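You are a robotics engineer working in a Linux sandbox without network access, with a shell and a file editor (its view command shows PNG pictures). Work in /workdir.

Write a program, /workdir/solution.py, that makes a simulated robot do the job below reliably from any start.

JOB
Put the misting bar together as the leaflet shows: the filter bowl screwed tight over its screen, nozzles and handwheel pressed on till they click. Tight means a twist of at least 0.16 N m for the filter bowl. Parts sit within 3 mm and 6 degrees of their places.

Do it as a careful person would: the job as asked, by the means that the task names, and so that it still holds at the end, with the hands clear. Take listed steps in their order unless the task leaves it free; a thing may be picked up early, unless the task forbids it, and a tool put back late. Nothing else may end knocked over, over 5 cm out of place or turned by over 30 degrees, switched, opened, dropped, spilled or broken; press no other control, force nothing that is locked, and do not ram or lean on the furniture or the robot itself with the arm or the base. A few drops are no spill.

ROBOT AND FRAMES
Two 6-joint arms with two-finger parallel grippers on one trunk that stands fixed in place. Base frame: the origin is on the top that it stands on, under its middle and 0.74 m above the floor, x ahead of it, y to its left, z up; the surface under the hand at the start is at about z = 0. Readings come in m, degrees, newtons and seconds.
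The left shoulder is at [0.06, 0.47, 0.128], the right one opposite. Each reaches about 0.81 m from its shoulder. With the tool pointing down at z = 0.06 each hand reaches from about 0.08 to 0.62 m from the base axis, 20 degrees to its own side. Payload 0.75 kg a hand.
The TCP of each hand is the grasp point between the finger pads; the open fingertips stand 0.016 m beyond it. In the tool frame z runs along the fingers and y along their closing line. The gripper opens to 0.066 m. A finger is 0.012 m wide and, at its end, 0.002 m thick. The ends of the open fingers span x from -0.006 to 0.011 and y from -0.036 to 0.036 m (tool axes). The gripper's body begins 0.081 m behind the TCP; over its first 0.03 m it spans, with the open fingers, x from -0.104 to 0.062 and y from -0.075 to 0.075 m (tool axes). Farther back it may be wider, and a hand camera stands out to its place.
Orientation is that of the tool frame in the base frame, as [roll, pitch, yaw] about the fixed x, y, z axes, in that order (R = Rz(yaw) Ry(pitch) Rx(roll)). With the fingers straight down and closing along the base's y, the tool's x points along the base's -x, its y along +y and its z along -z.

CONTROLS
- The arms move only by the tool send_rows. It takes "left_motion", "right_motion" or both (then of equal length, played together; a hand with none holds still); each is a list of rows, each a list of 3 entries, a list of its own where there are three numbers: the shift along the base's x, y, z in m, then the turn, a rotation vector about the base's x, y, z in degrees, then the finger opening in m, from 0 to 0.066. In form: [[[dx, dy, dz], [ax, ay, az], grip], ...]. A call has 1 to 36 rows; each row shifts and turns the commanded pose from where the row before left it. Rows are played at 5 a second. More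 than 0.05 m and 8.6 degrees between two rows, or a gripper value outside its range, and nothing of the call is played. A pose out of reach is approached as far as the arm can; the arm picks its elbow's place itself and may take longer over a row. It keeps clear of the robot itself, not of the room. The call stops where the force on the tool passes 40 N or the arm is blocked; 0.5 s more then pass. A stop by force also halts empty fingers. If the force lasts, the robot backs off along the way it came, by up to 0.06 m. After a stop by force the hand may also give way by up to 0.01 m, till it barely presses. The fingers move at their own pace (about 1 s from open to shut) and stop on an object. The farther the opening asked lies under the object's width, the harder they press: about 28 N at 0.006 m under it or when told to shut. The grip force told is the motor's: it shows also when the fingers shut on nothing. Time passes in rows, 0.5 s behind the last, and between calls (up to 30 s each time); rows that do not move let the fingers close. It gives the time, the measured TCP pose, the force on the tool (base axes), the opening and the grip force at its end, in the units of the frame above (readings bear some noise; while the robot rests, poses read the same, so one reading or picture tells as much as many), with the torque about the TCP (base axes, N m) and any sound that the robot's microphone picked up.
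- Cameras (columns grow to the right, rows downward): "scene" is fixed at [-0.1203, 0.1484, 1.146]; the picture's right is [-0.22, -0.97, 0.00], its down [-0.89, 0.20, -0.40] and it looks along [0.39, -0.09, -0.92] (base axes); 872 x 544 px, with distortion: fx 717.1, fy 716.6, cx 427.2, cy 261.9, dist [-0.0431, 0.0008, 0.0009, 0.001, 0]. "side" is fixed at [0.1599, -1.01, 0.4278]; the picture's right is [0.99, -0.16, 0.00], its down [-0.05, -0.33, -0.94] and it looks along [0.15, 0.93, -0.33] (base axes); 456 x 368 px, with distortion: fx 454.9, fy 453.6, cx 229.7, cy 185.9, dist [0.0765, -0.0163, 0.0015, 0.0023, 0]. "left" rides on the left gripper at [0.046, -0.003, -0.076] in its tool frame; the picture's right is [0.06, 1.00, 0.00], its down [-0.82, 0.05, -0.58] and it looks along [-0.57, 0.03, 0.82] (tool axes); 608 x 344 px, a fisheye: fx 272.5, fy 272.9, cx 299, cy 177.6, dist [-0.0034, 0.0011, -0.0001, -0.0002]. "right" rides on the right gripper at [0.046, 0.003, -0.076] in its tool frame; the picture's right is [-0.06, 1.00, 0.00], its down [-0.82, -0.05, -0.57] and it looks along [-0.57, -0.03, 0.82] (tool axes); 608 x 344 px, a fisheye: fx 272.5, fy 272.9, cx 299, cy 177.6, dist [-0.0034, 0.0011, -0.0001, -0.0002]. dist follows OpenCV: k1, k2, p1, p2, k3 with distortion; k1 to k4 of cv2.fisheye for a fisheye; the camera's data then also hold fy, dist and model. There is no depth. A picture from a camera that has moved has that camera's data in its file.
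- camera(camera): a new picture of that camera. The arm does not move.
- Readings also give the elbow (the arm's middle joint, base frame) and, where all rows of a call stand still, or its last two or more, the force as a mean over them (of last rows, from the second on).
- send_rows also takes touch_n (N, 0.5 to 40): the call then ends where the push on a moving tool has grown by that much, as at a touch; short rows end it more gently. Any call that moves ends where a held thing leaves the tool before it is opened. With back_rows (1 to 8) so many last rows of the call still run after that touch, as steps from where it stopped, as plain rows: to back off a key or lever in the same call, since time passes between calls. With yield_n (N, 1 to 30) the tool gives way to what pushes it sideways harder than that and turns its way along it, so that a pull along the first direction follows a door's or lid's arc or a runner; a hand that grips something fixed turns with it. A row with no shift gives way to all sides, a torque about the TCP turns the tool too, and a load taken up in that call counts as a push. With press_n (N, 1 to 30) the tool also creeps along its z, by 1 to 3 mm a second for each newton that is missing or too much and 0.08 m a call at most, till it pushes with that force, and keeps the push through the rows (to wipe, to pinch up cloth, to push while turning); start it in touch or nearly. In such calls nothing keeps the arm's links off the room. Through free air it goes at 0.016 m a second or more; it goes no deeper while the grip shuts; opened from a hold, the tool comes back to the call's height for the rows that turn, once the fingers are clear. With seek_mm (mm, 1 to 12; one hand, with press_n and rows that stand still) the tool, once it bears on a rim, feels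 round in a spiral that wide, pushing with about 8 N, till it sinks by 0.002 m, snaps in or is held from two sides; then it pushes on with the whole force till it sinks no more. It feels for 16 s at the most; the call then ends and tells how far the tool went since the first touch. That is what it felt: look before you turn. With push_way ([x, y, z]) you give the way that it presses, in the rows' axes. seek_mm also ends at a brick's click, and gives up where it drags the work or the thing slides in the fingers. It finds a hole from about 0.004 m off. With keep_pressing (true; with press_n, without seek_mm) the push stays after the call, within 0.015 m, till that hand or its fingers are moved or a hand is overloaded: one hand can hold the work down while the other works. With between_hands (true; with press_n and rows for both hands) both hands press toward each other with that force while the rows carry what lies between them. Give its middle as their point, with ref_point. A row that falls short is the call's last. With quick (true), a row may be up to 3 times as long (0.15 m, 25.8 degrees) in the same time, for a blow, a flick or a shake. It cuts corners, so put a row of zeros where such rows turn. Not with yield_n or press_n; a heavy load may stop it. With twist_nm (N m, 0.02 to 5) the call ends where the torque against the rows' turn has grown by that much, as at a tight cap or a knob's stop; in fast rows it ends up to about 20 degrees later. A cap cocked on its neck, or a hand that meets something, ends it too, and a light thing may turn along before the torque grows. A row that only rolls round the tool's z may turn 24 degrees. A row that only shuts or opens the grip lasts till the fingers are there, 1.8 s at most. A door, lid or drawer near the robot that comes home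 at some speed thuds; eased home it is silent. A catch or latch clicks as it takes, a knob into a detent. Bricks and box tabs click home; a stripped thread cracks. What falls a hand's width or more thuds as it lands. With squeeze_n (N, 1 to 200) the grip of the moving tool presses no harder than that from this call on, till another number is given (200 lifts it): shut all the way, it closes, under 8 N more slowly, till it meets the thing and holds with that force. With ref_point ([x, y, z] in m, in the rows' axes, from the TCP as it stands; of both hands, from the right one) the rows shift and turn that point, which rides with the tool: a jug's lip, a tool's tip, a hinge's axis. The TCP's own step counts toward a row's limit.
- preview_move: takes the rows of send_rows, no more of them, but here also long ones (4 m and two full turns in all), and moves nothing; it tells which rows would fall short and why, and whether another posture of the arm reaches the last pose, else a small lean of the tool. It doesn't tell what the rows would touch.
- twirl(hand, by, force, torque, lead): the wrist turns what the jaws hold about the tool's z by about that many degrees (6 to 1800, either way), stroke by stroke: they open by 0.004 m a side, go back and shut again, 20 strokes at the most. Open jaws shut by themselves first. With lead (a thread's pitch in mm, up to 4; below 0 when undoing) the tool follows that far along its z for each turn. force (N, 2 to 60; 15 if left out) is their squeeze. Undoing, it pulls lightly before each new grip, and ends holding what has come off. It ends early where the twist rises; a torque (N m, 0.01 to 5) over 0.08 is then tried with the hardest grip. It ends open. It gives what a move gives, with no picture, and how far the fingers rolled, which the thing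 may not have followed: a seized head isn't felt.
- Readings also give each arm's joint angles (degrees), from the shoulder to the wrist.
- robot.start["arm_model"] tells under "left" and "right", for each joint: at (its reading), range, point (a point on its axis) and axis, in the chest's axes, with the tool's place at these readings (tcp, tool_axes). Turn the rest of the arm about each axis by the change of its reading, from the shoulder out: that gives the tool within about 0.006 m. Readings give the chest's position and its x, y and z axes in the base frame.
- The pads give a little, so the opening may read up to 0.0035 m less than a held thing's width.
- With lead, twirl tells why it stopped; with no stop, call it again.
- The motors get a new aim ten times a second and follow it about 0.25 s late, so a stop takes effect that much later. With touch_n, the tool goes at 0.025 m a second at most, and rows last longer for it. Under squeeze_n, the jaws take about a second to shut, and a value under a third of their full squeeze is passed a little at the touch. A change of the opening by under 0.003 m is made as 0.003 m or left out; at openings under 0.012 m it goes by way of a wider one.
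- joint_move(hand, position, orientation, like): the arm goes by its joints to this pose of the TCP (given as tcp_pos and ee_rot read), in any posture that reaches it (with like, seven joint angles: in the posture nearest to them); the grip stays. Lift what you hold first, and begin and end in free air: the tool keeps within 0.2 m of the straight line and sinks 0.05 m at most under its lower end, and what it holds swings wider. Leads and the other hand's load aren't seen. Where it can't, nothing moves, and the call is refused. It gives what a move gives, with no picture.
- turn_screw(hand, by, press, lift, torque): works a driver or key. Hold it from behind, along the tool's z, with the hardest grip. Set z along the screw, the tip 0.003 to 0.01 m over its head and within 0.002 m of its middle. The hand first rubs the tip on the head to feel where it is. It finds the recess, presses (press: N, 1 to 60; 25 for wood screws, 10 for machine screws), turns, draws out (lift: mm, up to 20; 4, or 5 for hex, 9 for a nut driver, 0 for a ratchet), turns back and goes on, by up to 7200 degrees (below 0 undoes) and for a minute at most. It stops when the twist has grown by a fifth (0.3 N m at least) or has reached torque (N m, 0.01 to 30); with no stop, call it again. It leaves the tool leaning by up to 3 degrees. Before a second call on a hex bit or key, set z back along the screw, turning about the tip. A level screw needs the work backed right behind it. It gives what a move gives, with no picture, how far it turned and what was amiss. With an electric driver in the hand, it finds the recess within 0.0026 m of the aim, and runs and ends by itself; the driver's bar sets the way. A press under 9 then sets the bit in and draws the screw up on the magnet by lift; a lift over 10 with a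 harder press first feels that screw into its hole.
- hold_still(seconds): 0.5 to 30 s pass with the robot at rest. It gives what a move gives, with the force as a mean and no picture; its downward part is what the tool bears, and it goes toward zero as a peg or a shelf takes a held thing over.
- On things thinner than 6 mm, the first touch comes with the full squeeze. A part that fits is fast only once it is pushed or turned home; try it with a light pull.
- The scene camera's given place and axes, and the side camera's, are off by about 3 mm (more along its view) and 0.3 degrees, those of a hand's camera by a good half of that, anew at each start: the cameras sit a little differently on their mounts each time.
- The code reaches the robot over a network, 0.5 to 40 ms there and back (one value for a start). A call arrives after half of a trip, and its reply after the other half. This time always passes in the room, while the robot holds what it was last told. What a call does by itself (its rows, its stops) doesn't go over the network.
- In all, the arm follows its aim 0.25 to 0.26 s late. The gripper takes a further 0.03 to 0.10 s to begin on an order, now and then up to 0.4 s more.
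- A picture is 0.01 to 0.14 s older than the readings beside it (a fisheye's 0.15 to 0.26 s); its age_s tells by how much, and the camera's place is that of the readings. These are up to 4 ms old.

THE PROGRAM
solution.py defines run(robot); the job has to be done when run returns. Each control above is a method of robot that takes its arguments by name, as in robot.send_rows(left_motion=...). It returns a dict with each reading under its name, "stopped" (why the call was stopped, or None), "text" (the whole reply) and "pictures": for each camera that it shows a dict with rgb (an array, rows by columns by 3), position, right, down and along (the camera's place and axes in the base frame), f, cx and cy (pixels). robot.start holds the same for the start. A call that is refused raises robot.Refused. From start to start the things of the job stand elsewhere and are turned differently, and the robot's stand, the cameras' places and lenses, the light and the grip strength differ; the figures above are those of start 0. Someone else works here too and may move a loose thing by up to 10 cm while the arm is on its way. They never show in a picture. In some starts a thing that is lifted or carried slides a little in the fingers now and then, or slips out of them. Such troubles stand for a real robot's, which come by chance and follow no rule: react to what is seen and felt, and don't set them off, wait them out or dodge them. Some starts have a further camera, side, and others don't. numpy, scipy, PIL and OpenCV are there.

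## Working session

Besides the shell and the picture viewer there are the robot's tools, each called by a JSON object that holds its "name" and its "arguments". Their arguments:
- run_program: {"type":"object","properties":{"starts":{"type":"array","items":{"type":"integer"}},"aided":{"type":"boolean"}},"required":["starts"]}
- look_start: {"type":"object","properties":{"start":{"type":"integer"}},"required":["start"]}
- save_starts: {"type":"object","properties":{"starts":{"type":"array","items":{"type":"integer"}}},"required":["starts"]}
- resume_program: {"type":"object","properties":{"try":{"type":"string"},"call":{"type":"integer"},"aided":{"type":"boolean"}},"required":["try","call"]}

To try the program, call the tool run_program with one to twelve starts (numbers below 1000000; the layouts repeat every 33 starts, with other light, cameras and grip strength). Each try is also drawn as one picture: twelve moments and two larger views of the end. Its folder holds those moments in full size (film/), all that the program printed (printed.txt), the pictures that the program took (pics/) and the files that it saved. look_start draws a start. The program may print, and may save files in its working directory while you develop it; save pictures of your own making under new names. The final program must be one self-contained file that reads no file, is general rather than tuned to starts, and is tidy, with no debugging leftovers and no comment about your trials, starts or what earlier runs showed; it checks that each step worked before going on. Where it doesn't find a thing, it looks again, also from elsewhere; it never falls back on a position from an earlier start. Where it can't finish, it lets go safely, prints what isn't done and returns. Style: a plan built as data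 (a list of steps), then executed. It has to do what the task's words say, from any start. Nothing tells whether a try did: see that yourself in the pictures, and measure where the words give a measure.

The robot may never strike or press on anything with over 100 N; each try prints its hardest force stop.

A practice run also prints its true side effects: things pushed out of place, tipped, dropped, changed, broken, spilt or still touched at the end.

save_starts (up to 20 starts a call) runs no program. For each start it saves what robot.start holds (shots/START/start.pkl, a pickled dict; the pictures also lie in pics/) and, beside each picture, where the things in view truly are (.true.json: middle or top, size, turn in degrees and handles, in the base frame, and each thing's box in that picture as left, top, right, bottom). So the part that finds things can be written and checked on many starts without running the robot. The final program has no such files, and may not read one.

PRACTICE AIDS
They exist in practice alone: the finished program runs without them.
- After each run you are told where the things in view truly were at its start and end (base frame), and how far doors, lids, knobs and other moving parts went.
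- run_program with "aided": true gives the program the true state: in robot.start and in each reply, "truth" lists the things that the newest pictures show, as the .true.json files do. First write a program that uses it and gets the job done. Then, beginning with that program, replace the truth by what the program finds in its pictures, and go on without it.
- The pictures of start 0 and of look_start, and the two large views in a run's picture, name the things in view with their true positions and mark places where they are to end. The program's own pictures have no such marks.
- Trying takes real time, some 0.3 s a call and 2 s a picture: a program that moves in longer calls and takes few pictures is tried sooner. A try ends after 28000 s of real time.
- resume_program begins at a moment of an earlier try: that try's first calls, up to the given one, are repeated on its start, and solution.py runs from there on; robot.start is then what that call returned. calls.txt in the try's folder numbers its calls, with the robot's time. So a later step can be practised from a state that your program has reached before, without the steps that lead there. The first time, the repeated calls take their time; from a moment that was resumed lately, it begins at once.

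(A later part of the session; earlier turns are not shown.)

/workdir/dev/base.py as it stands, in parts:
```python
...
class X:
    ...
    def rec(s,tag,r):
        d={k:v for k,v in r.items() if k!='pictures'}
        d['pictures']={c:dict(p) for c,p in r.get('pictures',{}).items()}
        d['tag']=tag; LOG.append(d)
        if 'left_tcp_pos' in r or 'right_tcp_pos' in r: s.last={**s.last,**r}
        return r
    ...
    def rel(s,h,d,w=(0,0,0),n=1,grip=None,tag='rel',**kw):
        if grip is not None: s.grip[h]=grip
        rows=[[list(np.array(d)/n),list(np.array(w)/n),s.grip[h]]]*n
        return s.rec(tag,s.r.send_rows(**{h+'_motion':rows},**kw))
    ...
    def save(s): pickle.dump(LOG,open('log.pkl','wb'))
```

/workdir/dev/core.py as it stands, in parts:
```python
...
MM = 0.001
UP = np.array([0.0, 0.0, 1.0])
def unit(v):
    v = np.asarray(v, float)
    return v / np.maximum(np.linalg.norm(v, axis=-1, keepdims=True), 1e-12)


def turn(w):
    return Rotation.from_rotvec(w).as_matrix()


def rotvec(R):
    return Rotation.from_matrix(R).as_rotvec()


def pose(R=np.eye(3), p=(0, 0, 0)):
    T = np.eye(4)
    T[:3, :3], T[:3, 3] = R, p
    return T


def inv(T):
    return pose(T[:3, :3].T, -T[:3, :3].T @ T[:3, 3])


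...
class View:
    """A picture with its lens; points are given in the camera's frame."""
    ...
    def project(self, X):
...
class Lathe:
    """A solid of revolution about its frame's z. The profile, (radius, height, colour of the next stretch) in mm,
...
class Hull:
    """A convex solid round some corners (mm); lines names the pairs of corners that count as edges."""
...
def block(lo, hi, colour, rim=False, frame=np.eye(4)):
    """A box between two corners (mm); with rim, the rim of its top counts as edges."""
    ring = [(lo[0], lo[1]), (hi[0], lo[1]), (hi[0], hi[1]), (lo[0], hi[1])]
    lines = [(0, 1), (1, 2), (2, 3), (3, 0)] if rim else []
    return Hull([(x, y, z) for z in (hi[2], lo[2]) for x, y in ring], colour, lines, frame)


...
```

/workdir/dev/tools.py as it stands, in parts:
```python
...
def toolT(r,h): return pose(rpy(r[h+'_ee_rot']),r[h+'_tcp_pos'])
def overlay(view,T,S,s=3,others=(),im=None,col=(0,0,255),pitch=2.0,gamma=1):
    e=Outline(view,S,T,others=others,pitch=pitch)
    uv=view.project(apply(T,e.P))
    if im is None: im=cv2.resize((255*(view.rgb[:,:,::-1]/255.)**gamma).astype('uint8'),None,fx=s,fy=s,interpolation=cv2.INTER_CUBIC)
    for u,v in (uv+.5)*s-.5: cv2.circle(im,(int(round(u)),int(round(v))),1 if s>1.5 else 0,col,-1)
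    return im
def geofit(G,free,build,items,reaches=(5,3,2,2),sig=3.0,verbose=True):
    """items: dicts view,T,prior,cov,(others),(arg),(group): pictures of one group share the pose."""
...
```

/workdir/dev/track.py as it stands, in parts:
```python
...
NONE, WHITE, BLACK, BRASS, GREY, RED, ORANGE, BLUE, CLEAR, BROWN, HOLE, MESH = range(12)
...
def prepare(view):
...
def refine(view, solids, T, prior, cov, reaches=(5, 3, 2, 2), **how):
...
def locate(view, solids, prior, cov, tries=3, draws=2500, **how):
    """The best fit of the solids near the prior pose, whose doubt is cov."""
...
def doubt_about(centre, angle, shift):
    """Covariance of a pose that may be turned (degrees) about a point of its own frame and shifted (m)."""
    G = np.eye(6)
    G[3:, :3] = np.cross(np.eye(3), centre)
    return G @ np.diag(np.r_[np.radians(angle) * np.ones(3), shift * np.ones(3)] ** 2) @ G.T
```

View /workdir/dev/a.png

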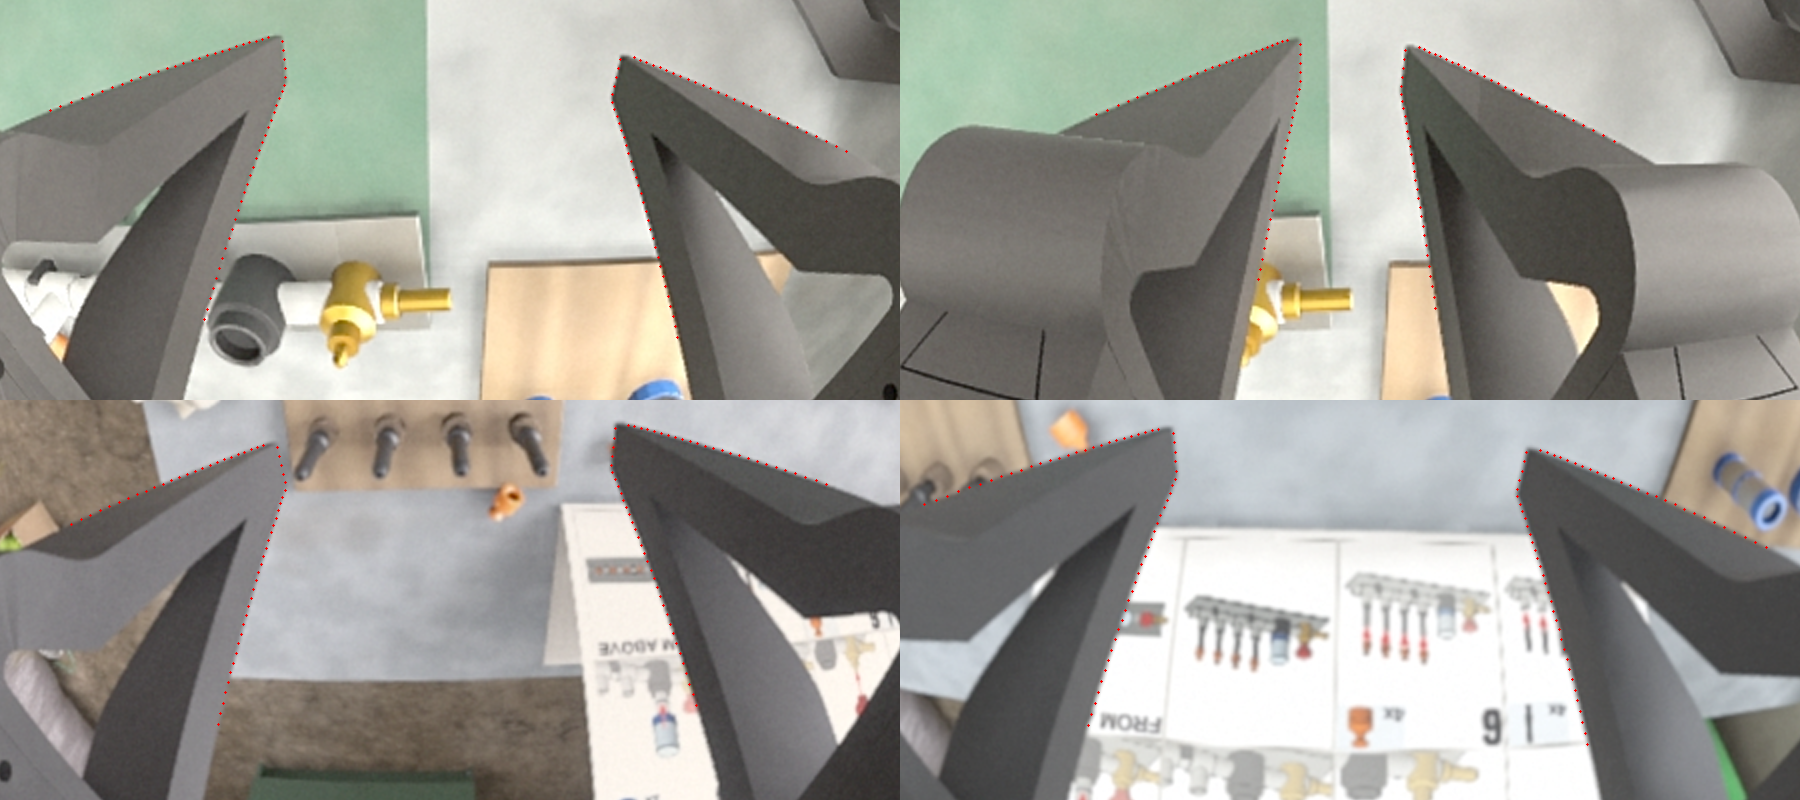

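```bash
cd /workdir/dev; cat >> track.py <<'EOF'


def fingers(opening, frame=np.eye(4)):
    """The two fingers, each a wedge on a knuckle, in the tool's frame."""
    wedge = [(8.7, -0.1, 17), (-1.1, -0.1, 17), (8.7, 2, 17), (-1.1, 2, 17),
             (18.8, 24.2, -34), (18.8, 4.9, -34), (-19.4, 4.9, -34), (-19.4, 22.2, -34)]
    knuckle = [(x, y, z) for x, z in ((18, -34), (27, -41), (28, -48), (24, -56), (22, -78), (-30, -78), (-19.4, -34))
               for y in (3, 24)]
    return [Hull([(x, side * (y + opening / 2 / MM), z) for x, y, z in corners], BLACK, lines, frame)
            for side in (-1, 1) for corners, lines in ((wedge, [(0, 1), (2, 4), (1, 6)]), (knuckle, []))]
EOF
cat > pipe1.py <<'EOF'
from tools import *
import sys
def at(x,y=0,z=0): return pose(p=np.array([x,y,z])*MM)
def lying(z): return pose(turn([0,np.pi/2,0]),[0,0,z*MM])
G=dict(stem=-121.2,head=-59.7,s0=2,sp=48,zs=71.5,rs=11.5,rc=7.5,zc=1.,rh=6.3,zp=32,pz=10,p0=-164,p1=182.5,pw=45,
  hr=22,hz=54,hr2=20.5,hz2=56,nr=17.5,nz=66,ni=14,nf=54, vr=15,vz=48,vr2=8,vz2=56,vz3=68,sr=3.5,sz=77,sr2=2,
  pr=13,tr=15.5,tl=16,b0=-182.5,br=5.5,b1=-150,br2=9,b2=-141,c0=168,c1=182,cr=16,k0=26,k1=122,kw=5,ky0=13,ky1=18,kz=38,top=80)
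def pipe(g,arg=None):
    g=type('G',(),g)
    S=[block([g.p0,-g.pw,0],[g.p1,g.pw,g.pz],GREY,True)]
    S.append(Lathe([(g.vr,g.pz,BRASS),(g.vr,g.vz,BRASS),(g.vr2,g.vz2,BRASS),(g.vr2,g.vz3,BRASS),(g.sr,g.vz3,BRASS),(g.sr,g.sz,BRASS),(g.sr2,g.top,BRASS),(0,g.top,0)],at(g.stem)))
    S.append(Lathe([(g.hr,g.pz,BLACK),(g.hr,g.hz,BLACK),(g.hr2,g.hz2,BLACK),(g.nr,g.hz2,BLACK),(g.nr,g.nz,BLACK),(g.ni,g.nz,BLACK),(g.ni,g.nf,BLACK),(0,g.nf,0)],at(g.head),[0,1,4,5]))
    for i in range(4):
        x=g.s0+g.sp*i
        S.append(Lathe([(g.rs,g.zp,WHITE),(g.rs,g.zs,WHITE),(g.rc,g.zs,WHITE),(g.rh,g.zs-g.zc,HOLE),(g.rh,g.zs-20,HOLE),(0,g.zs-20,0)],at(x),[1,3]))
        S.append(Lathe([(0,x-g.tl,WHITE),(g.tr,x-g.tl,WHITE),(g.tr,x+g.tl,WHITE),(0,x+g.tl,0)],lying(g.zp)))
    S.append(Lathe([(0,g.b0,BRASS),(g.br,g.b0,BRASS),(g.br,g.b1,BRASS),(g.br2,g.b1,BRASS),(g.br2,g.b2,WHITE),(g.pr,g.b2,WHITE),(g.pr,g.c0,WHITE),(g.cr,g.c0,WHITE),(g.cr,g.c1,WHITE),(0,g.c1,0)],lying(g.zp)))
    for x in (g.k0,g.k1):
        for s in (-1,1): S.append(block([x-g.kw,s*g.ky0,g.pz],[x+g.kw,s*g.ky1,g.kz],BLACK,True))
    return S
def load(run,tags=('pipe',)):
    L=pickle.load(open(f'../runs/{run}/log.pkl','rb')); out=[]
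    t=[t for t in L[0]['truth'] if t['name']=='misting pipe'][0]
    W=pose(turn([0,0,np.radians(t['yaw'])]),[*t['centre'][:2],0])
    mount={}
    for h in ('left','right'):
        v=prepare(View(L[0]['pictures'][h])); T=inv(v.given)@toolT(L[0],h)
        mount[h]=locate(v,fingers(L[0][h+'_opening']),T,doubt_about([.046,0,-.076],.15,.002),up=-UP).T
    r=L[0]
    for i,d in enumerate(L):
        if 'left_tcp_pos' in d: r=d
        if d['tag'] in tags:
            h=list(d['pictures'])[0]; v=prepare(View(d['pictures'][h]))
            out.append(dict(view=v,h=h,r=r,W=W,run=run,mount=mount.get(h),i=i,truth=L[0]['truth'],tag=d['tag'],before=L[max(i-4,0)]))
    return out
def pipe_item(it,S):
    v=it['view']; T=inv(v.given)@it['W']; eye=inv(T)[:3,3]
    it['prior']=T; it['cov']=doubt_about(eye,3.5,.008) if it['h']!='scene' else doubt_about(eye,.3,.003)
    if it['h']!='scene':
        it['others']=lambda T,it=it: fingers(it['r'][it['h']+'_opening'],inv(T)@it['mount'])
        hide(v,fingers(it['r'][it['h']+'_opening'],it['mount']))
    f=locate(v,S,T,it['cov']); it['T']=f.T; it['fit']=f
    return it
def hide(v,S):
    for s in S:
        C=s.corners; a,b=np.triu_indices(len(C),1); P=(C[a]+np.linspace(0,1,5)[:,None,None]*(C[b]-C[a])).reshape(-1,3)
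        h=cv2.convexHull(v.project(P).round().astype(np.int32)); cv2.fillConvexPoly(v.free,h,0); cv2.polylines(v.free,[h],True,0,5)
if __name__=='__main__':
    import time
    items=load('003_start0',('cam',)); items=[items[k] for k in (1,2,3,5,15,16)]+load('004_start0')+load('004_start4')
    S=pipe(G); t=time.time()
    for it in items: pipe_item(it,S)
    print((time.time()-t)/len(items),np.round([it['fit'].score for it in items],2))
    good=[it for it in items if it['fit'].score>.3]
    for it in good: it.pop('others')
    free=[k for k in G if k not in('pw','zc','top')]
    geofit(G,free,pipe,good,(5,4,3,3,2,2))
    pickle.dump(G,open('Gpipe.pkl','wb'))
    cv2.imwrite('a.png',np.vstack([overlay(items[k]['view'],items[k]['T'],pipe(G),pitch=3)[:420] for k in (0,1,5)]))
EOF
time python3 pipe1.py
```

```text
0.22862745869544246 [0.56 0.47 0.48 0.59 0.63 0.61 0.67 0.59 0.54 0.54 0.61 0.59 0.63 0.66
 0.6  0.66 0.61 0.62 0.59 0.49 0.7  0.68 0.69 0.78 0.69 0.73 0.71 0.64
 0.73 0.69 0.62 0.69 0.58 0.59 0.62 0.62 0.69 0.58 0.53 0.59 0.59 0.6
 0.55 0.53 0.64 0.59 0.5  0.48 0.65 0.69 0.59 0.57 0.74 0.7  0.68 0.6
 0.67 0.64 0.57 0.58 0.54 0.56]
reach 5 rms 0.42 inl 0.49
reach 4 rms 0.34 inl 0.50
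reach 3 rms 0.30 inl 0.46
reach 3 rms 0.30 inl 0.46
reach 2 rms 0.24 inl 0.40
reach 2 rms 0.24 inl 0.40
stem=-124.60(?0.7), head=-61.92(?0.7), s0=0.54(?0.7), sp=48.61, zs=70.32, rs=11.17, rc=7.50(?3.0), rh=6.02, zp=29.08, pz=8.10, p0=-168.17(?0.7), p1=185.80(?0.7), hr=22.98, hz=55.13, hr2=20.50(?3.0), hz2=56.00(?3.0), nr=17.48, nz=67.12, ni=13.26, nf=54.00(?3.0), vr=15.97, vz=49.30, vr2=8.99, vz2=53.77, vz3=65.74, sr=3.88, sz=75.15(?0.4), sr2=2.16, pr=12.73, tr=15.61, tl=16.21, b0=-182.69(?0.7), br=6.90, b1=-152.42(?0.7), br2=10.80, b2=-142.92(?0.7), c0=168.42(?0.7), c1=182.74(?0.7), cr=16.29, k0=25.62(?0.7), k1=122.91(?0.7), kw=5.15, ky0=11.08, ky1=16.69, kz=34.89
real	1m20.198s
user	1m28.378s
sys	0m2.540s
```

View /workdir/dev/a.png

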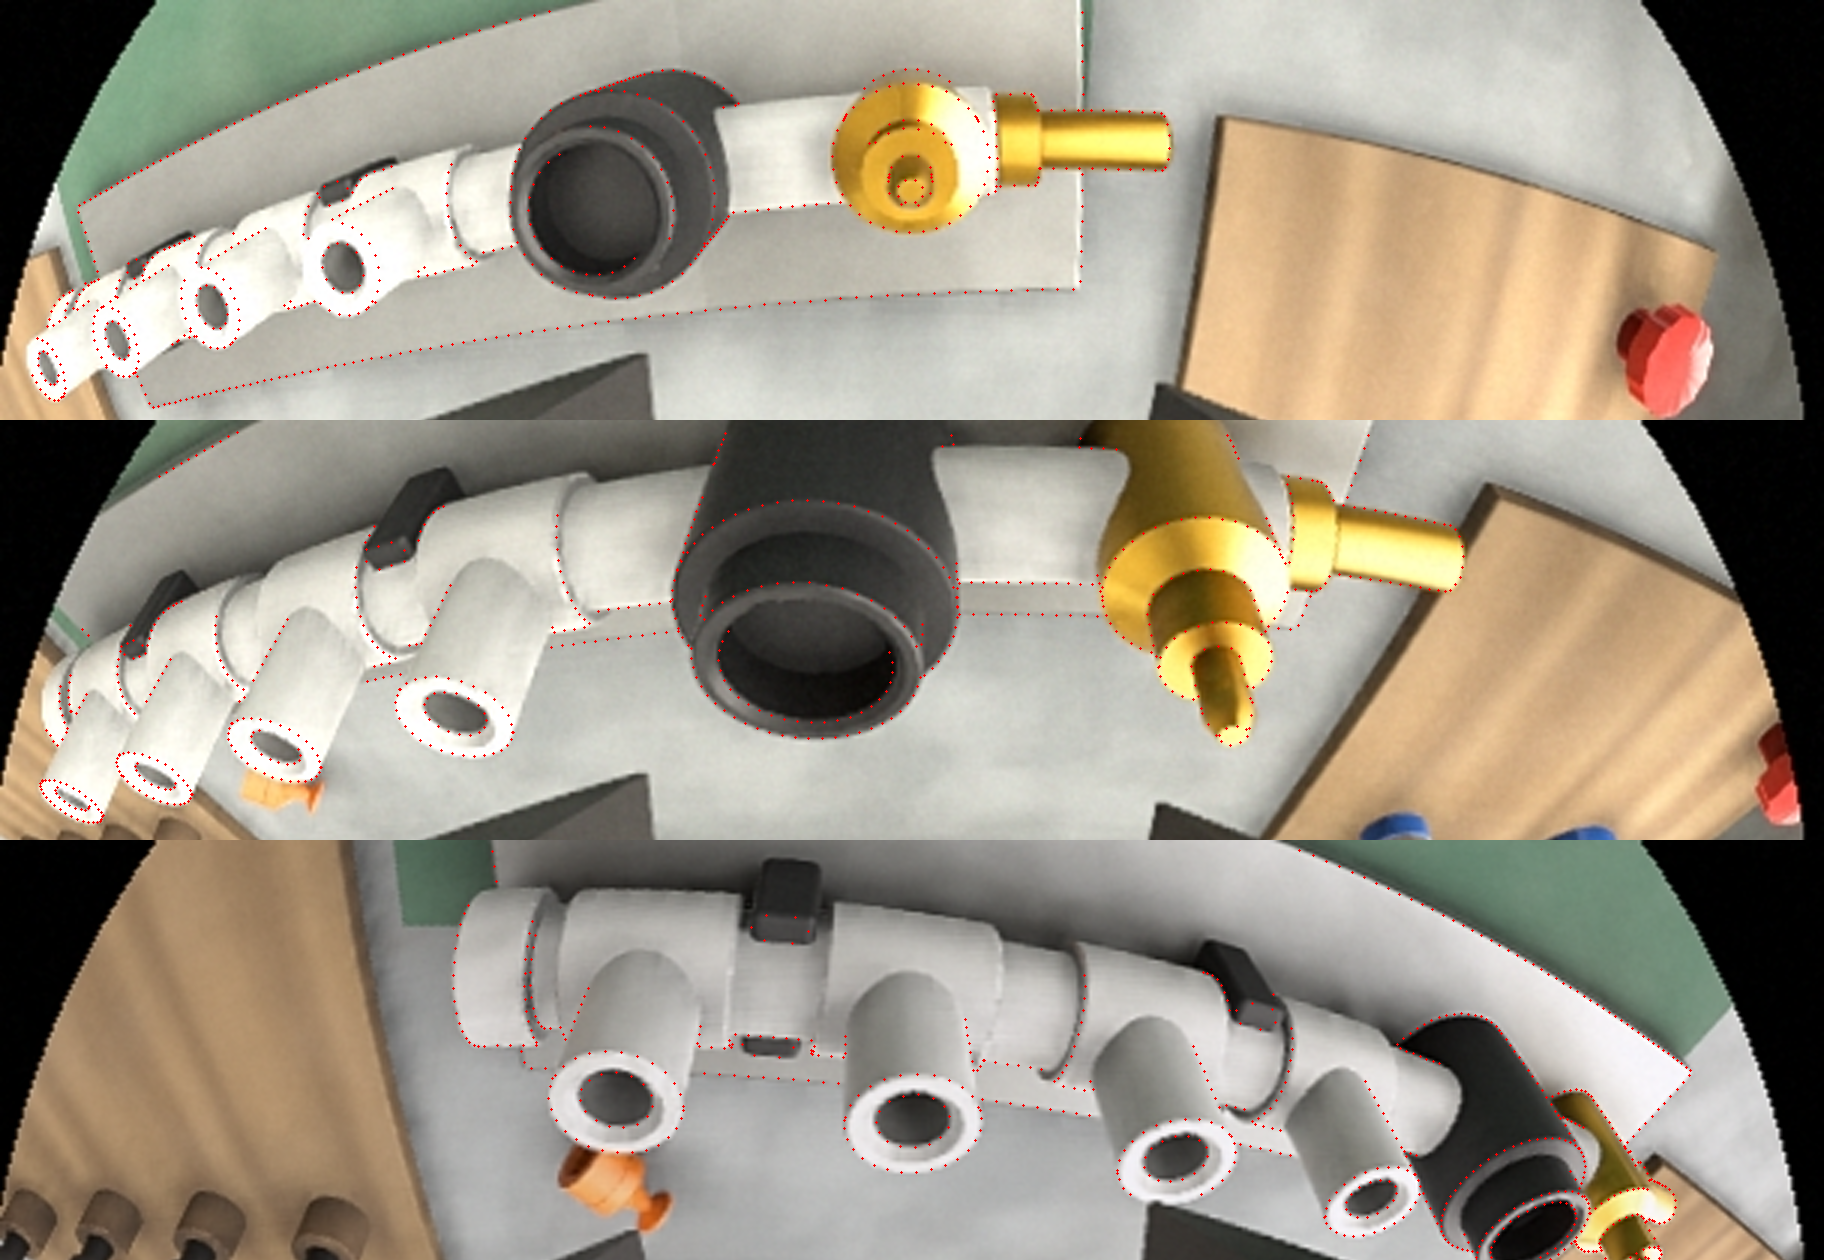

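```bash
cd /workdir/dev; sed -i 's/Lathe(\[(g.vr,g.pz,BRASS)/Lathe([(g.vr,g.vb,BRASS)/; s/,top=80)/,top=80,vb=14,hb=8)/; s/Lathe(\[(g.hr,g.pz,BLACK)/Lathe([(g.hr,g.hb,BLACK)/' pipe1.py
cat > pipe2.py <<'EOF'
from pipe1 import *
G.update(pickle.load(open('Gpipe.pkl','rb')))
for k in G: G[k]*=48/48.61
G.update(top=80,s0=-0.5,sp=48,hr2=20.5,hz2=G['hz']+.01)
items=[]
for s in (0,2,4,7,9,14): items+=load(f'004_start{s}')
S=pipe(G)
for it in items: pipe_item(it,S); it.pop('others'); it['view'].slopes={}
print(np.sort(np.round([it['fit'].score for it in items],2))[:12])
free=[k for k in G if k not in('s0','sp','zc','top','rc','hr2','hz2','nf')]
geofit(G,free,pipe,items[::3],(3,3,2,2))
pickle.dump(G,open('Gpipe2.pkl','wb'))
S=pipe(G)
for it in items:
    it['fit']=refine(it['view'],S,it['T'],it['prior'],it['cov']); it['T']=it['fit'].T
    it['given']=it.pop('view').given
pickle.dump(items,open('items.pkl','wb'))
for it in items[:28]:
    h=it['h']; Tt=it['W']@inv(it['T'])@it['mount']; Tr=toolT(it['r'],h)
    print(h[0],np.round(np.delete(it['r'][h+'_joint angles'],2)).astype(int),np.round(np.degrees(rotvec(Tt[:3,:3]@Tr[:3,:3].T)),1),np.round((Tt-Tr)[:3,3]*1000,1),round(it['fit'].score,2))
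EOF
time python3 pipe2.py
```

```text
[0.49 0.51 0.54 0.54 0.54 0.56 0.58 0.59 0.6  0.6  0.61 0.63]
reach 3 rms 0.30 inl 0.46
reach 3 rms 0.29 inl 0.47
reach 2 rms 0.23 inl 0.41
reach 2 rms 0.23 inl 0.41
stem=-124.19, head=-62.22, zs=70.43, rs=11.02, rh=5.93, zp=29.80, pz=8.43, p0=-167.70, p1=182.54, pw=44.31, hr=22.71, hz=55.49, nr=17.24, nz=67.34, ni=13.19, vr=15.79, vz=49.78, vr2=8.85, vz2=54.23, vz3=65.97, sr=3.73, sz=73.71(?0.5), sr2=2.14, pr=12.60, tr=15.41, tl=15.96, b0=-181.73, br=6.79, b1=-151.65, br2=10.59, b2=-142.36, c0=165.24, c1=179.34, cr=15.96, k0=24.32, k1=120.42, kw=5.13, ky0=10.71, ky1=16.51, kz=35.11, vb=9.89, hb=9.80
l [62 36 56  0 90 17] [-1.8 -1.2 -3.2] [-2.8 -6.2  0.3] 0.84
l [ 35 -16 126  27  52 -47] [-0.3 -3.3 -1.8] [ 0.  -0.9  3.5] 0.75
l [ 73   6 104 -23  54  46] [-0.5 -0.7 -3.6] [-5.1 -6.3  2.7] 0.79
l [ 68   3 107 -20  58  71] [-0.7 -0.5 -3.7] [-4.4 -5.9  2.2] 0.86
l [  48   16   76    5   87 -117] [-1.6 -1.8 -3. ] [-2.4 -5.5  1.1] 0.82
l [ 64  32  57  -4  91 137] [-1.4 -0.8 -3.4] [-3.  -5.5  0.5] 0.77
l [60 12 77 -1 89  7] [-1.2 -1.4 -3.2] [-3.  -6.8  1.3] 0.78
l [ 59   4 107   8  41  -6] [-1.2 -2.5 -2.5] [-1.9 -4.3  3.3] 0.82
l [63 14 76 -5 91 23] [-1.3 -1.  -3.3] [-3.  -6.4  0.8] 0.83
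l [ 62  54  17  -6 120 -69] [-1.7 -0.6 -3.3] [-2.9 -7.  -0.4] 0.88
l [65  6 91 -6 74 46] [-1.1 -1.1 -3.4] [-2.7 -6.1  2.2] 0.83
l [ 52  -1 112  14  48 -21] [-1.1 -2.6 -2.4] [-1.  -4.1  2.7] 0.82
l [ 79 -25 153 -93  32 119] [ 2.1 -0.1 -3.3] [-11.   -2.3  -1.8] 0.79
l [ 88  24  91 -50  85 111] [ 1.2  1.5 -3.6] [-6.2 -5.8 -1.7] 0.68
r [ 63  52  18  -3 123  11] [0.9 1.3 0.9] [-0.6  0.6  0.9] 0.86
r [ 81  10  97 -30  57  67] [ 0.  1. -0.] [-1.6 -0.5  0.3] 0.83
r [ 62  37  36   3 113  52] [1.  1.1 0.8] [-0.2  0.8  1.4] 0.82
r [ 70  -4 114 -21  55  51] [0.3 1.  0. ] [-2.   0.1  0.8] 0.87
r [  57   46   23    2  111 -106] [0.8 0.7 1. ] [-1.6 -0.3  1.4] 0.85
r [ 61  24  69  -3  88 128] [0.8 0.8 0.5] [-1.7  0.3  1.4] 0.84
r [62 33 56  1 95 33] [0.9 1.2 0.5] [-0.7  0.9  1.5] 0.84
r [ 75  22  74 -16  75  66] [0.3 1.3 0.4] [-1.   0.2  0.7] 0.82
r [68 13 80 -9 82 34] [0.6 1.2 0.4] [-1.8  1.2  1.2] 0.84
r [ 56  35  52   1 102 -81] [0.8 0.9 0.8] [-1.9  0.6  1.7] 0.83
r [ 80  15  88 -26  64  70] [0.1 1.1 0.1] [-1.4 -0.5  0.2] 0.82
r [ 56  29  49   4 109  -1] [1.1 1.1 0.8] [-1.4  1.2  2. ] 0.82
r [ 92  27  80 -45  79 100] [-0.5  1.3 -0. ] [-1.1 -1.2 -1.6] 0.74
r [  65  -12  141 -124    8  130] [ 0.1  0.6 -0.5] [ 2.2 -2.2  0.6] 0.67
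real	1m17.229s
user	1m39.239s
sys	0m3.103s
```

```bash
cd /workdir/dev; cat > kin0.py <<'EOF'
from tools import *
items=pickle.load(open('items.pkl','rb'))
def chain(h,q):
    s=1 if h=='left' else -1
    q=np.radians(q); Z,Y,X=np.eye(3)[[2,1,0]]
    p=np.array([.06,.47*s,.128]); R=np.eye(3); out=[]
    for a,k,d in ((-s*Z,0,(0,0,0)),(Y,1,(.05955,0,.3)),(Y,2,(0,0,.2)),(-s*Z,3,(0,0,.1)),(Y,4,(0,0,.1)),(-s*Z,5,(0,0,.0997))):
        out.append((p,R@a)); R=R@turn(a*q[k]); p=p+R@d
    return out,pose(R,p)
e=[]
for it in items:
    h=it['h']; q=np.delete(it['r'][h+'_joint angles'],2); it['q']=q
    ax,T=chain(h,q); e.append(gap(toolT(it['r'],h),T))
e=np.array(e); print(np.degrees(e[:,:3].mean(0)),np.degrees(e[:,:3].std(0)),e[:,3:].mean(0)*1000,e[:,3:].std(0)*1000)
def design(it,kinds):
    h=it['h']; Tr=toolT(it['r'],h); ax,_=chain(h,it['q']); q=np.radians(it['q'])
    Tt=it['W']@inv(it['T'])@it['mount']
    y=np.r_[rotvec(Tt[:3,:3]@Tr[:3,:3].T),(Tt-Tr)[:3,3]]
    J=np.array([np.r_[a,np.cross(a,Tr[:3,3]-p)] for p,a in ax]).T
    cols=[J*np.radians(1)]; sd=[np.full(6,3.)]
    B=np.eye(6); B[3:,:3]=np.cross(np.eye(3),Tr[:3,3]-it['W'][:3,3]).T
    cols.append(B*[*[np.radians(1)]*3,*[.001]*3]); sd.append([.01,.01,.3,.6,.6,.4] if 'base' not in kinds else [1,1,1,5,5,5])
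    M=np.kron(np.eye(2),Tr[:3,:3]); cols.append(M*[*[np.radians(1)]*3,*[.001]*3]); sd.append([.15]*3+[.5]*3)
    ms=[(.8,(ax[1][0]+ax[2][0])/2,1),(.55,(ax[2][0]*.4+ax[4][0]*.6),2),(.7,ax[4][0]+Tr[:3,:3]@[-.02,0,.09],5)]
    tau=np.array([sum(m*9.81*a@np.cross(c-p,-UP) for m,c,k in ms if k>=j) for j,(p,a) in enumerate(ax)])
    if 'sag' in kinds: cols.append(J*tau*np.radians(1)); sd.append(np.full(6,1.))
    if 'sign' in kinds: cols.append(J*np.tanh(tau/.05)*np.radians(1)); sd.append(np.full(6,1.))
    if 'gain' in kinds: cols.append(J*q*np.radians(1)); sd.append(np.full(6,1.))
    if 'harm' in kinds: cols+= [J*np.sin(q)*np.radians(1),J*np.cos(q)*np.radians(1)]; sd.append(np.full(12,1.))
    if 'back' in kinds:
        b=it['before']; q0=np.delete(b[h+'_joint angles'],2) if h+'_joint angles' in b else it['q']
        cols.append(J*np.sign(it['q']-it['qprev'])*np.radians(1)); sd.append(np.full(6,1.))
    if 'len' in kinds: cols.append(np.array([np.r_[0,0,0,unit(ax[k+1][0]-ax[k][0])*.001] for k in (1,2)]).T); sd.append([3,3])
    return np.hstack(cols),y,np.concatenate(sd)
for i,it in enumerate(items): it['qprev']=items[i-1]['q'] if items[i-1]['h']==it['h'] else it['q']
w=1/np.r_[np.radians([.1]*3),[.0003]*3]
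import sys
for kinds in ([],['sag'],['sag','base'],['sag','len'],['sag','sign'],['sag','gain'],['sag','harm'],['sag','back']):
    R=[];X=[]
    for g in range(12):
        D=[design(it,kinds) for it in items[g*14:g*14+14]]
        A=np.vstack([d[0]*w[:,None] for d in D]); y=np.concatenate([d[1]*w for d in D]); K=np.diag(1/D[0][2]**2)
        X.append(np.linalg.solve(A.T@A+K,A.T@y))
        for k in range(14):
            m=np.repeat(np.arange(14)!=k,6); x=np.linalg.solve(A[m].T@A[m]+K,A[m].T@y[m]); R.append((y[~m]-A[~m]@x)/w)
    R=np.array(R); print(kinds,'LOO rms deg',np.degrees(R[:,:3].std(0)).round(2),'mm',(R[:,3:].std(0)*1000).round(2))
    if kinds in(['sag'],):
        np.set_printoptions(linewidth=200,suppress=True); print(np.round(X,1))
    if kinds in (['sag','back'],['sag','sign'],['sag','gain']): print(np.mean(X,0)[-12:].round(2),np.std(X,0)[-12:].round(2))
EOF
python3 kin0.py
```

```text
[-0.00078673  0.0420929  -0.00356541] [0.05476286 0.05413267 0.0643521 ] [ 0.08912436  0.03910569 -0.04029796] [0.24876018 0.23076116 0.26651957]
[] LOO rms deg [0.14 0.21 0.08] mm [0.5  0.47 0.53]
['sag'] LOO rms deg [0.13 0.19 0.08] mm [0.5  0.49 0.58]
[[ 0.6 -0.4  0.6 -0.1 -2.2 -2.9  0.  -0.   0.3 -1.   1.6  0.8 -0.2  0.1  0.  -0.7 -0.1 -0.5  0.   0.  -0.   0.3 -0.   0.3]
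 [-0.3  0.1  0.5  1.3 -0.1 -0.9 -0.  -0.  -0.  -0.4 -0.8 -0.  -0.1  0.  -0.  -0.5  0.2 -0.8  0.  -0.  -0.2  0.1  0.1 -0.4]
 [ 1.7  0.1  1.8 -2.2 -2.8 -0.3  0.  -0.   0.5 -0.5  0.6  0.7  0.1 -0.   0.  -0.4  0.1 -1.2  0.   0.  -0.4  0.4  0.3  0.6]
 [ 0.1  0.4 -0.  -1.9  1.7 -0.6 -0.  -0.  -0.1  1.   2.5  0.4 -0.   0.  -0.  -0.6  0.1 -0.9  0.  -0.  -0.1  0.5  0.2  0.3]
 [ 0.1 -0.3 -1.1  1.2 -0.7  0.8 -0.   0.  -0.1 -0.7  2.   0.1  0.2 -0.   0.  -0.8 -0.1 -0.5  0.   0.   0.2  0.1  0.  -0.1]
 [ 0.  -0.6 -1.   0.9 -1.  -0.9  0.   0.  -0.6 -1.  -1.8  0.4 -0.2  0.1  0.  -0.9  0.1 -1.   0.   0.   0.3  0.5  0.5 -0.3]
 [-0.3  0.4 -0.4 -0.1  1.5  1.5  0.   0.   0.2  0.5 -1.4  0.5  0.1 -0.1 -0.  -0.5  0.2 -0.7  0.  -0.   0.1  0.3  0.2  0.2]
 [-0.3  0.1  0.2 -0.4  1.5  1.1 -0.  -0.   0.6  0.8  1.4  0.5  0.1  0.1  0.  -0.9  0.3  0.2  0.   0.  -0.1  0.6  0.4  0.2]
 [-0.1 -0.5 -0.1  2.  -1.9  1.4 -0.   0.   0.3 -1.3  2.6  0.5  0.2  0.1 -0.  -0.9 -0.2 -1.1  0.   0.   0.   0.5  0.3 -0. ]
 [ 1.7  0.8 -0.1 -4.4 -0.3  2.4 -0.  -0.  -0.4  0.7  2.2  0.9  0.2  0.   0.  -0.8  0.1  0.3  0.  -0.  -0.2  0.8  0.1  0.6]
 [ 0.  -0.2 -0.1  0.9 -0.4  2.5  0.  -0.   0.6 -0.6  0.7 -0.3  0.  -0.  -0.  -0.7  0.1 -0.5  0.   0.  -0.   0.4  0.1  0.1]
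 [ 1.  -0.   0.6 -0.5 -2.  -1.9 -0.  -0.  -0.6 -0.9 -1.5  0.1 -0.1 -0.  -0.  -0.7  0.1 -1.   0.   0.  -0.2  0.5  0.3  0.3]]
['sag', 'base'] LOO rms deg [0.1  0.16 0.08] mm [0.47 0.39 0.45]
['sag', 'len'] LOO rms deg [0.13 0.18 0.08] mm [0.51 0.48 0.61]
['sag', 'sign'] LOO rms deg [0.13 0.19 0.08] mm [0.52 0.5  0.57]
[ 0.    0.01 -0.05  0.48  0.12  0.    0.   -0.    0.   -0.03  0.01  0.07] [0.   0.02 0.2  0.25 0.15 0.01 0.   0.04 0.07 0.04 0.05 0.15]
['sag', 'gain'] LOO rms deg [0.14 0.17 0.13] mm [0.48 0.43 0.61]
[ 0.    0.05 -0.07  0.    0.11  0.19 -0.03 -0.12  0.06 -0.23  0.01 -0.  ] [0.   0.14 0.23 0.2  0.2  0.34 0.2  0.6  0.19 0.17 0.2  0.04]
['sag', 'harm'] LOO rms deg [0.14 0.19 0.15] mm [0.52 0.41 0.66]
['sag', 'back'] LOO rms deg [0.14 0.18 0.1 ] mm [0.55 0.53 0.61]
[ 0.    0.01 -0.03  0.39  0.16  0.14 -0.01 -0.01 -0.02 -0.01 -0.02  0.  ] [0.   0.02 0.2  0.21 0.17 0.26 0.02 0.02 0.03 0.04 0.02 0.03]
```

```bash
cd /workdir
cat dev/base.py > solution.py; cat >> solution.py <<'EOF'
def run(robot):
    x=X(robot); h='right'
    def show(t,r,p0): print(t,np.round((np.array(r[h+'_tcp_pos'])-p0)*1000,1),r[h+'_ee_rot'],r[h+'_ft_force'],r[h+'_ft_torque'],np.delete(r[h+'_joint angles'],2),r['stopped'] or '')
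    p0=np.array([.27,-.07,.17])
    r=robot.joint_move(hand=h,position=list(p0),orientation=[180,0,180]); x.rec('jm',r); show('jm',r,p0)
    show('still',x.rel(h,[0,0,0],n=3),p0)
    c=np.zeros(3)
    for ax in range(3):
        for s,n in ((1,6),(-1,8),(1,2)):
            for k in range(n):
                d=np.eye(3)[ax]*s*.0015; c+=d
                r=x.rel(h,d); print(np.round(c*1000,1),end=' '); show('',r,p0)
    for k in range(3):
        r=x.rel(h,[0,0,.03],n=3); show('up',r,p0)
        r=x.rel(h,[0,0,-.03],n=[3,10,30][k]); show('down',r,p0)
    r=x.rec('h',robot.hold_still(seconds=5)); show('hold',r,p0)
    rows=[]; last=np.zeros(3)
    for k in range(16):
        a=.008*(1-k/15)*(-1)**k*np.ones(3); rows+=[[list(a-last),[0,0,0],.066]]; last=a
    show('dither',x.rec('d',robot.send_rows(right_motion=rows)),p0)
    # touch the mat
    r=x.rel(h,[-.12,-.1,0],n=4,grip=0); r=x.rel(h,[0,0,-.12],n=4,grip=0); p0=p0+[-.12,-.1,-.12]; show('low',r,p0)
    r=x.rel(h,[0,0,-.06],n=12,touch_n=3); show('touch',r,p0); print(r['text'][-400:])
    show('still',x.rel(h,[0,0,0],n=3),p0)
    r=x.rel(h,[0,0,0],n=10,press_n=15); show('press',r,p0); print(r['text'][-400:])
    show('still',x.rel(h,[0,0,0],n=3),p0)
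    for k in range(8): show('push',x.rel(h,[0,0,-.005],n=2),p0)
    show('up',x.rel(h,[0,0,.1],n=5),p0)
    print(robot.preview_move(right_motion=[[[0,0,.6],[0,0,0],0]]))
    x.save()
EOF
```

```text
(no output)
```

{"name": "run_program", "arguments": {"starts": [0]}}

```text
start 0: the program ran to its end; ended at 79 s after 74 calls; force stops 3, the hardest at 49 N; side effects: none; picture: runs/005_start0/film.png
truly, at the start (base frame, m): misting pipe middle [0.309, 0.015, 0.04], turned -86.0 degrees; black riser middle [0.435, -0.237, 0.053], turned -90.0 degrees; black riser middle [0.435, -0.289, 0.053], turned -90.0 degrees; black riser middle [0.435, -0.341, 0.053], turned -90.0 degrees; black riser middle [0.435, -0.393, 0.053], turned -90.0 degrees; filter screen middle [0.43, 0.265, 0.037], turned -90.0 degrees; orange mist nozzle middle [0.168, -0.244, 0.01], turned 127.0 degrees; orange mist nozzle middle [0.501, -0.48, 0.01], turned 104.0 degrees; orange mist nozzle middle [0.407, -0.138, 0.01], turned 46.0 degrees; orange mist nozzle middle [0.243, -0.244, 0.01], turned 162.0 degrees; filter bowl middle [0.43, 0.36, 0.04], turned 180.0 degrees; red handwheel middle [0.331, 0.402, 0.022], turned 57.0 degrees; seed cloth middle [0.326, -0.501, 0.024], its own corners [[0.227, -0.481, 0.014], [0.301, -0.509, 0.001], [0.419, -0.518, 0.001], [0.319, -0.46, 0.038]], 14% lying open; parts board middle [0.39, -0.315, 0.012], turned -90.0 degrees; parts board middle [0.39, 0.33, 0.004], turned -90.0 degrees
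truly, at the end (base frame, m): misting pipe middle [0.309, 0.015, 0.04], turned -86.0 degrees; black riser middle [0.435, -0.237, 0.053], turned -90.0 degrees; black riser middle [0.435, -0.289, 0.053], turned -90.0 degrees; black riser middle [0.435, -0.341, 0.053], turned -90.0 degrees; black riser middle [0.435, -0.393, 0.053], turned -90.0 degrees; filter screen middle [0.43, 0.265, 0.037], turned -90.0 degrees; orange mist nozzle middle [0.168, -0.244, 0.01], turned 127.0 degrees; orange mist nozzle middle [0.501, -0.48, 0.01], turned 104.0 degrees; orange mist nozzle middle [0.407, -0.138, 0.01], turned 46.0 degrees; orange mist nozzle middle [0.243, -0.244, 0.01], turned 162.0 degrees; filter bowl middle [0.43, 0.36, 0.04], turned 180.0 degrees; red handwheel middle [0.331, 0.402, 0.022], turned 57.0 degrees; parts board middle [0.39, 0.33, 0.004], turned -90.0 degrees; parts board middle [0.39, -0.315, 0.012], turned -90.0 degrees; seed cloth middle [0.326, -0.501, 0.024], its own corners [[0.227, -0.481, 0.014], [0.301, -0.509, 0.001], [0.419, -0.518, 0.001], [0.319, -0.46, 0.038]], 14% lying open
e: [-0.14, 0.04, -0.02]
right_opening: 0.0
right_grasp_force: 21.9
right_joint angles: [73.1, 6.5, 0.0, 126.3, 0.1, 47.4, 72.9]
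right_elbow: [0.0871, -0.3811, 0.4189]
right joints allow a turn about the tool's z of: [100.0, -240.0]
chest position: [0.0, 0.0002, 0.128]
chest axes: [[1.0, 0.0, 0.0001], [0.0, 1.0, -0.0001], [-0.0001, 0.0001, 1.0]]
still [  1.1  -0.7 -34. ] [-179.8, -0.1, -179.9] [-2.3, -7.4, 14.4] [-0.18, -0.01, 0.02] [7.310e+01 6.500e+00 1.263e+02 1.000e-01 4.740e+01 7.290e+01] 
push [  1.   -0.7 -34.1] [-179.9, 0.0, -179.9] [-4.4, -12.9, 29.4] [-0.32, 0.05, 0.0] [7.310e+01 6.500e+00 1.263e+02 1.000e-01 4.730e+01 7.290e+01] 
push [  0.9   0.2 -34. ] [179.8, 0.0, -179.9] [0.7, 0.2, -0.4] [-0.01, -0.02, -0.01] [ 73.1   6.4 126.4   0.2  47.   72.9] stopped in row 2 (right hand): the force on the tool passed its limit at 49 N (the readings are from after the stop); the commanded pose is now the measured one
push [  1.1   1.4 -34.1] [179.4, 0.1, -179.9] [-1.5, -1.5, 6.3] [-0.07, 0.01, 0.0] [ 73.1   6.4 126.4   0.2  46.7  72.9] 
push [  1.1   1.8 -34.2] [179.3, 0.1, -180.0] [-3.9, -7.2, 22.5] [-0.27, 0.02, -0.01] [ 73.1   6.4 126.4   0.2  46.5  72.9] 
push [  1.1   1.4 -34.1] [179.3, 0.1, -180.0] [0.3, -0.5, 5.1] [-0.01, 0.01, -0.02] [ 73.1   6.4 126.5   0.2  46.5  72.9] stopped in row 2 (right hand): the force on the tool passed its limit at 42 N (the readings are from after the stop); the commanded pose is now the measured one
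push [  1.    0.1 -33.9] [179.4, 0.1, -180.0] [-1.0, -7.3, 12.3] [-0.21, -0.03, 0.0] [ 73.    6.3 126.6   0.2  46.6  72.9] 
push [  1.    0.1 -34. ] [179.3, 0.1, -180.0] [-4.8, -13.4, 25.8] [-0.33, 0.02, -0.03] [ 73.    6.2 126.7   0.2  46.4  72.9] 
push [  1.3   1.7 -33.9] [178.8, 0.1, 179.9] [0.5, 2.1, 1.8] [0.05, 0.0, -0.02] [ 73.    6.1 126.8   0.3  46.   72.9] stopped in row 2 (right hand): the force on the tool passed its limit at 48 N (the readings are from after the stop); the commanded pose is now the measured one
up [ 0.3 -1.2 58.8] [-179.9, -0.3, 180.0] [-0.1, -0.2, -2.4] [0.02, -0.01, 0.0] [ 73.   -3.9 118.1   0.3  66.1  72.9] 
{'stopped': None, 'text': 'right hand would fall short: row 1 (row 1: joint 5 at its end (1 is at the shoulder); short by 0.311 m and 0.0 degrees; no clear posture reaches the last pose from here)', 'right hand would fall short': 'row 1 (row 1: joint 5 at its end (1 is at the shoulder); short by 0.311 m and 0.0 degrees; no clear posture reaches the last pose from here)', 'pictures': {}}
```

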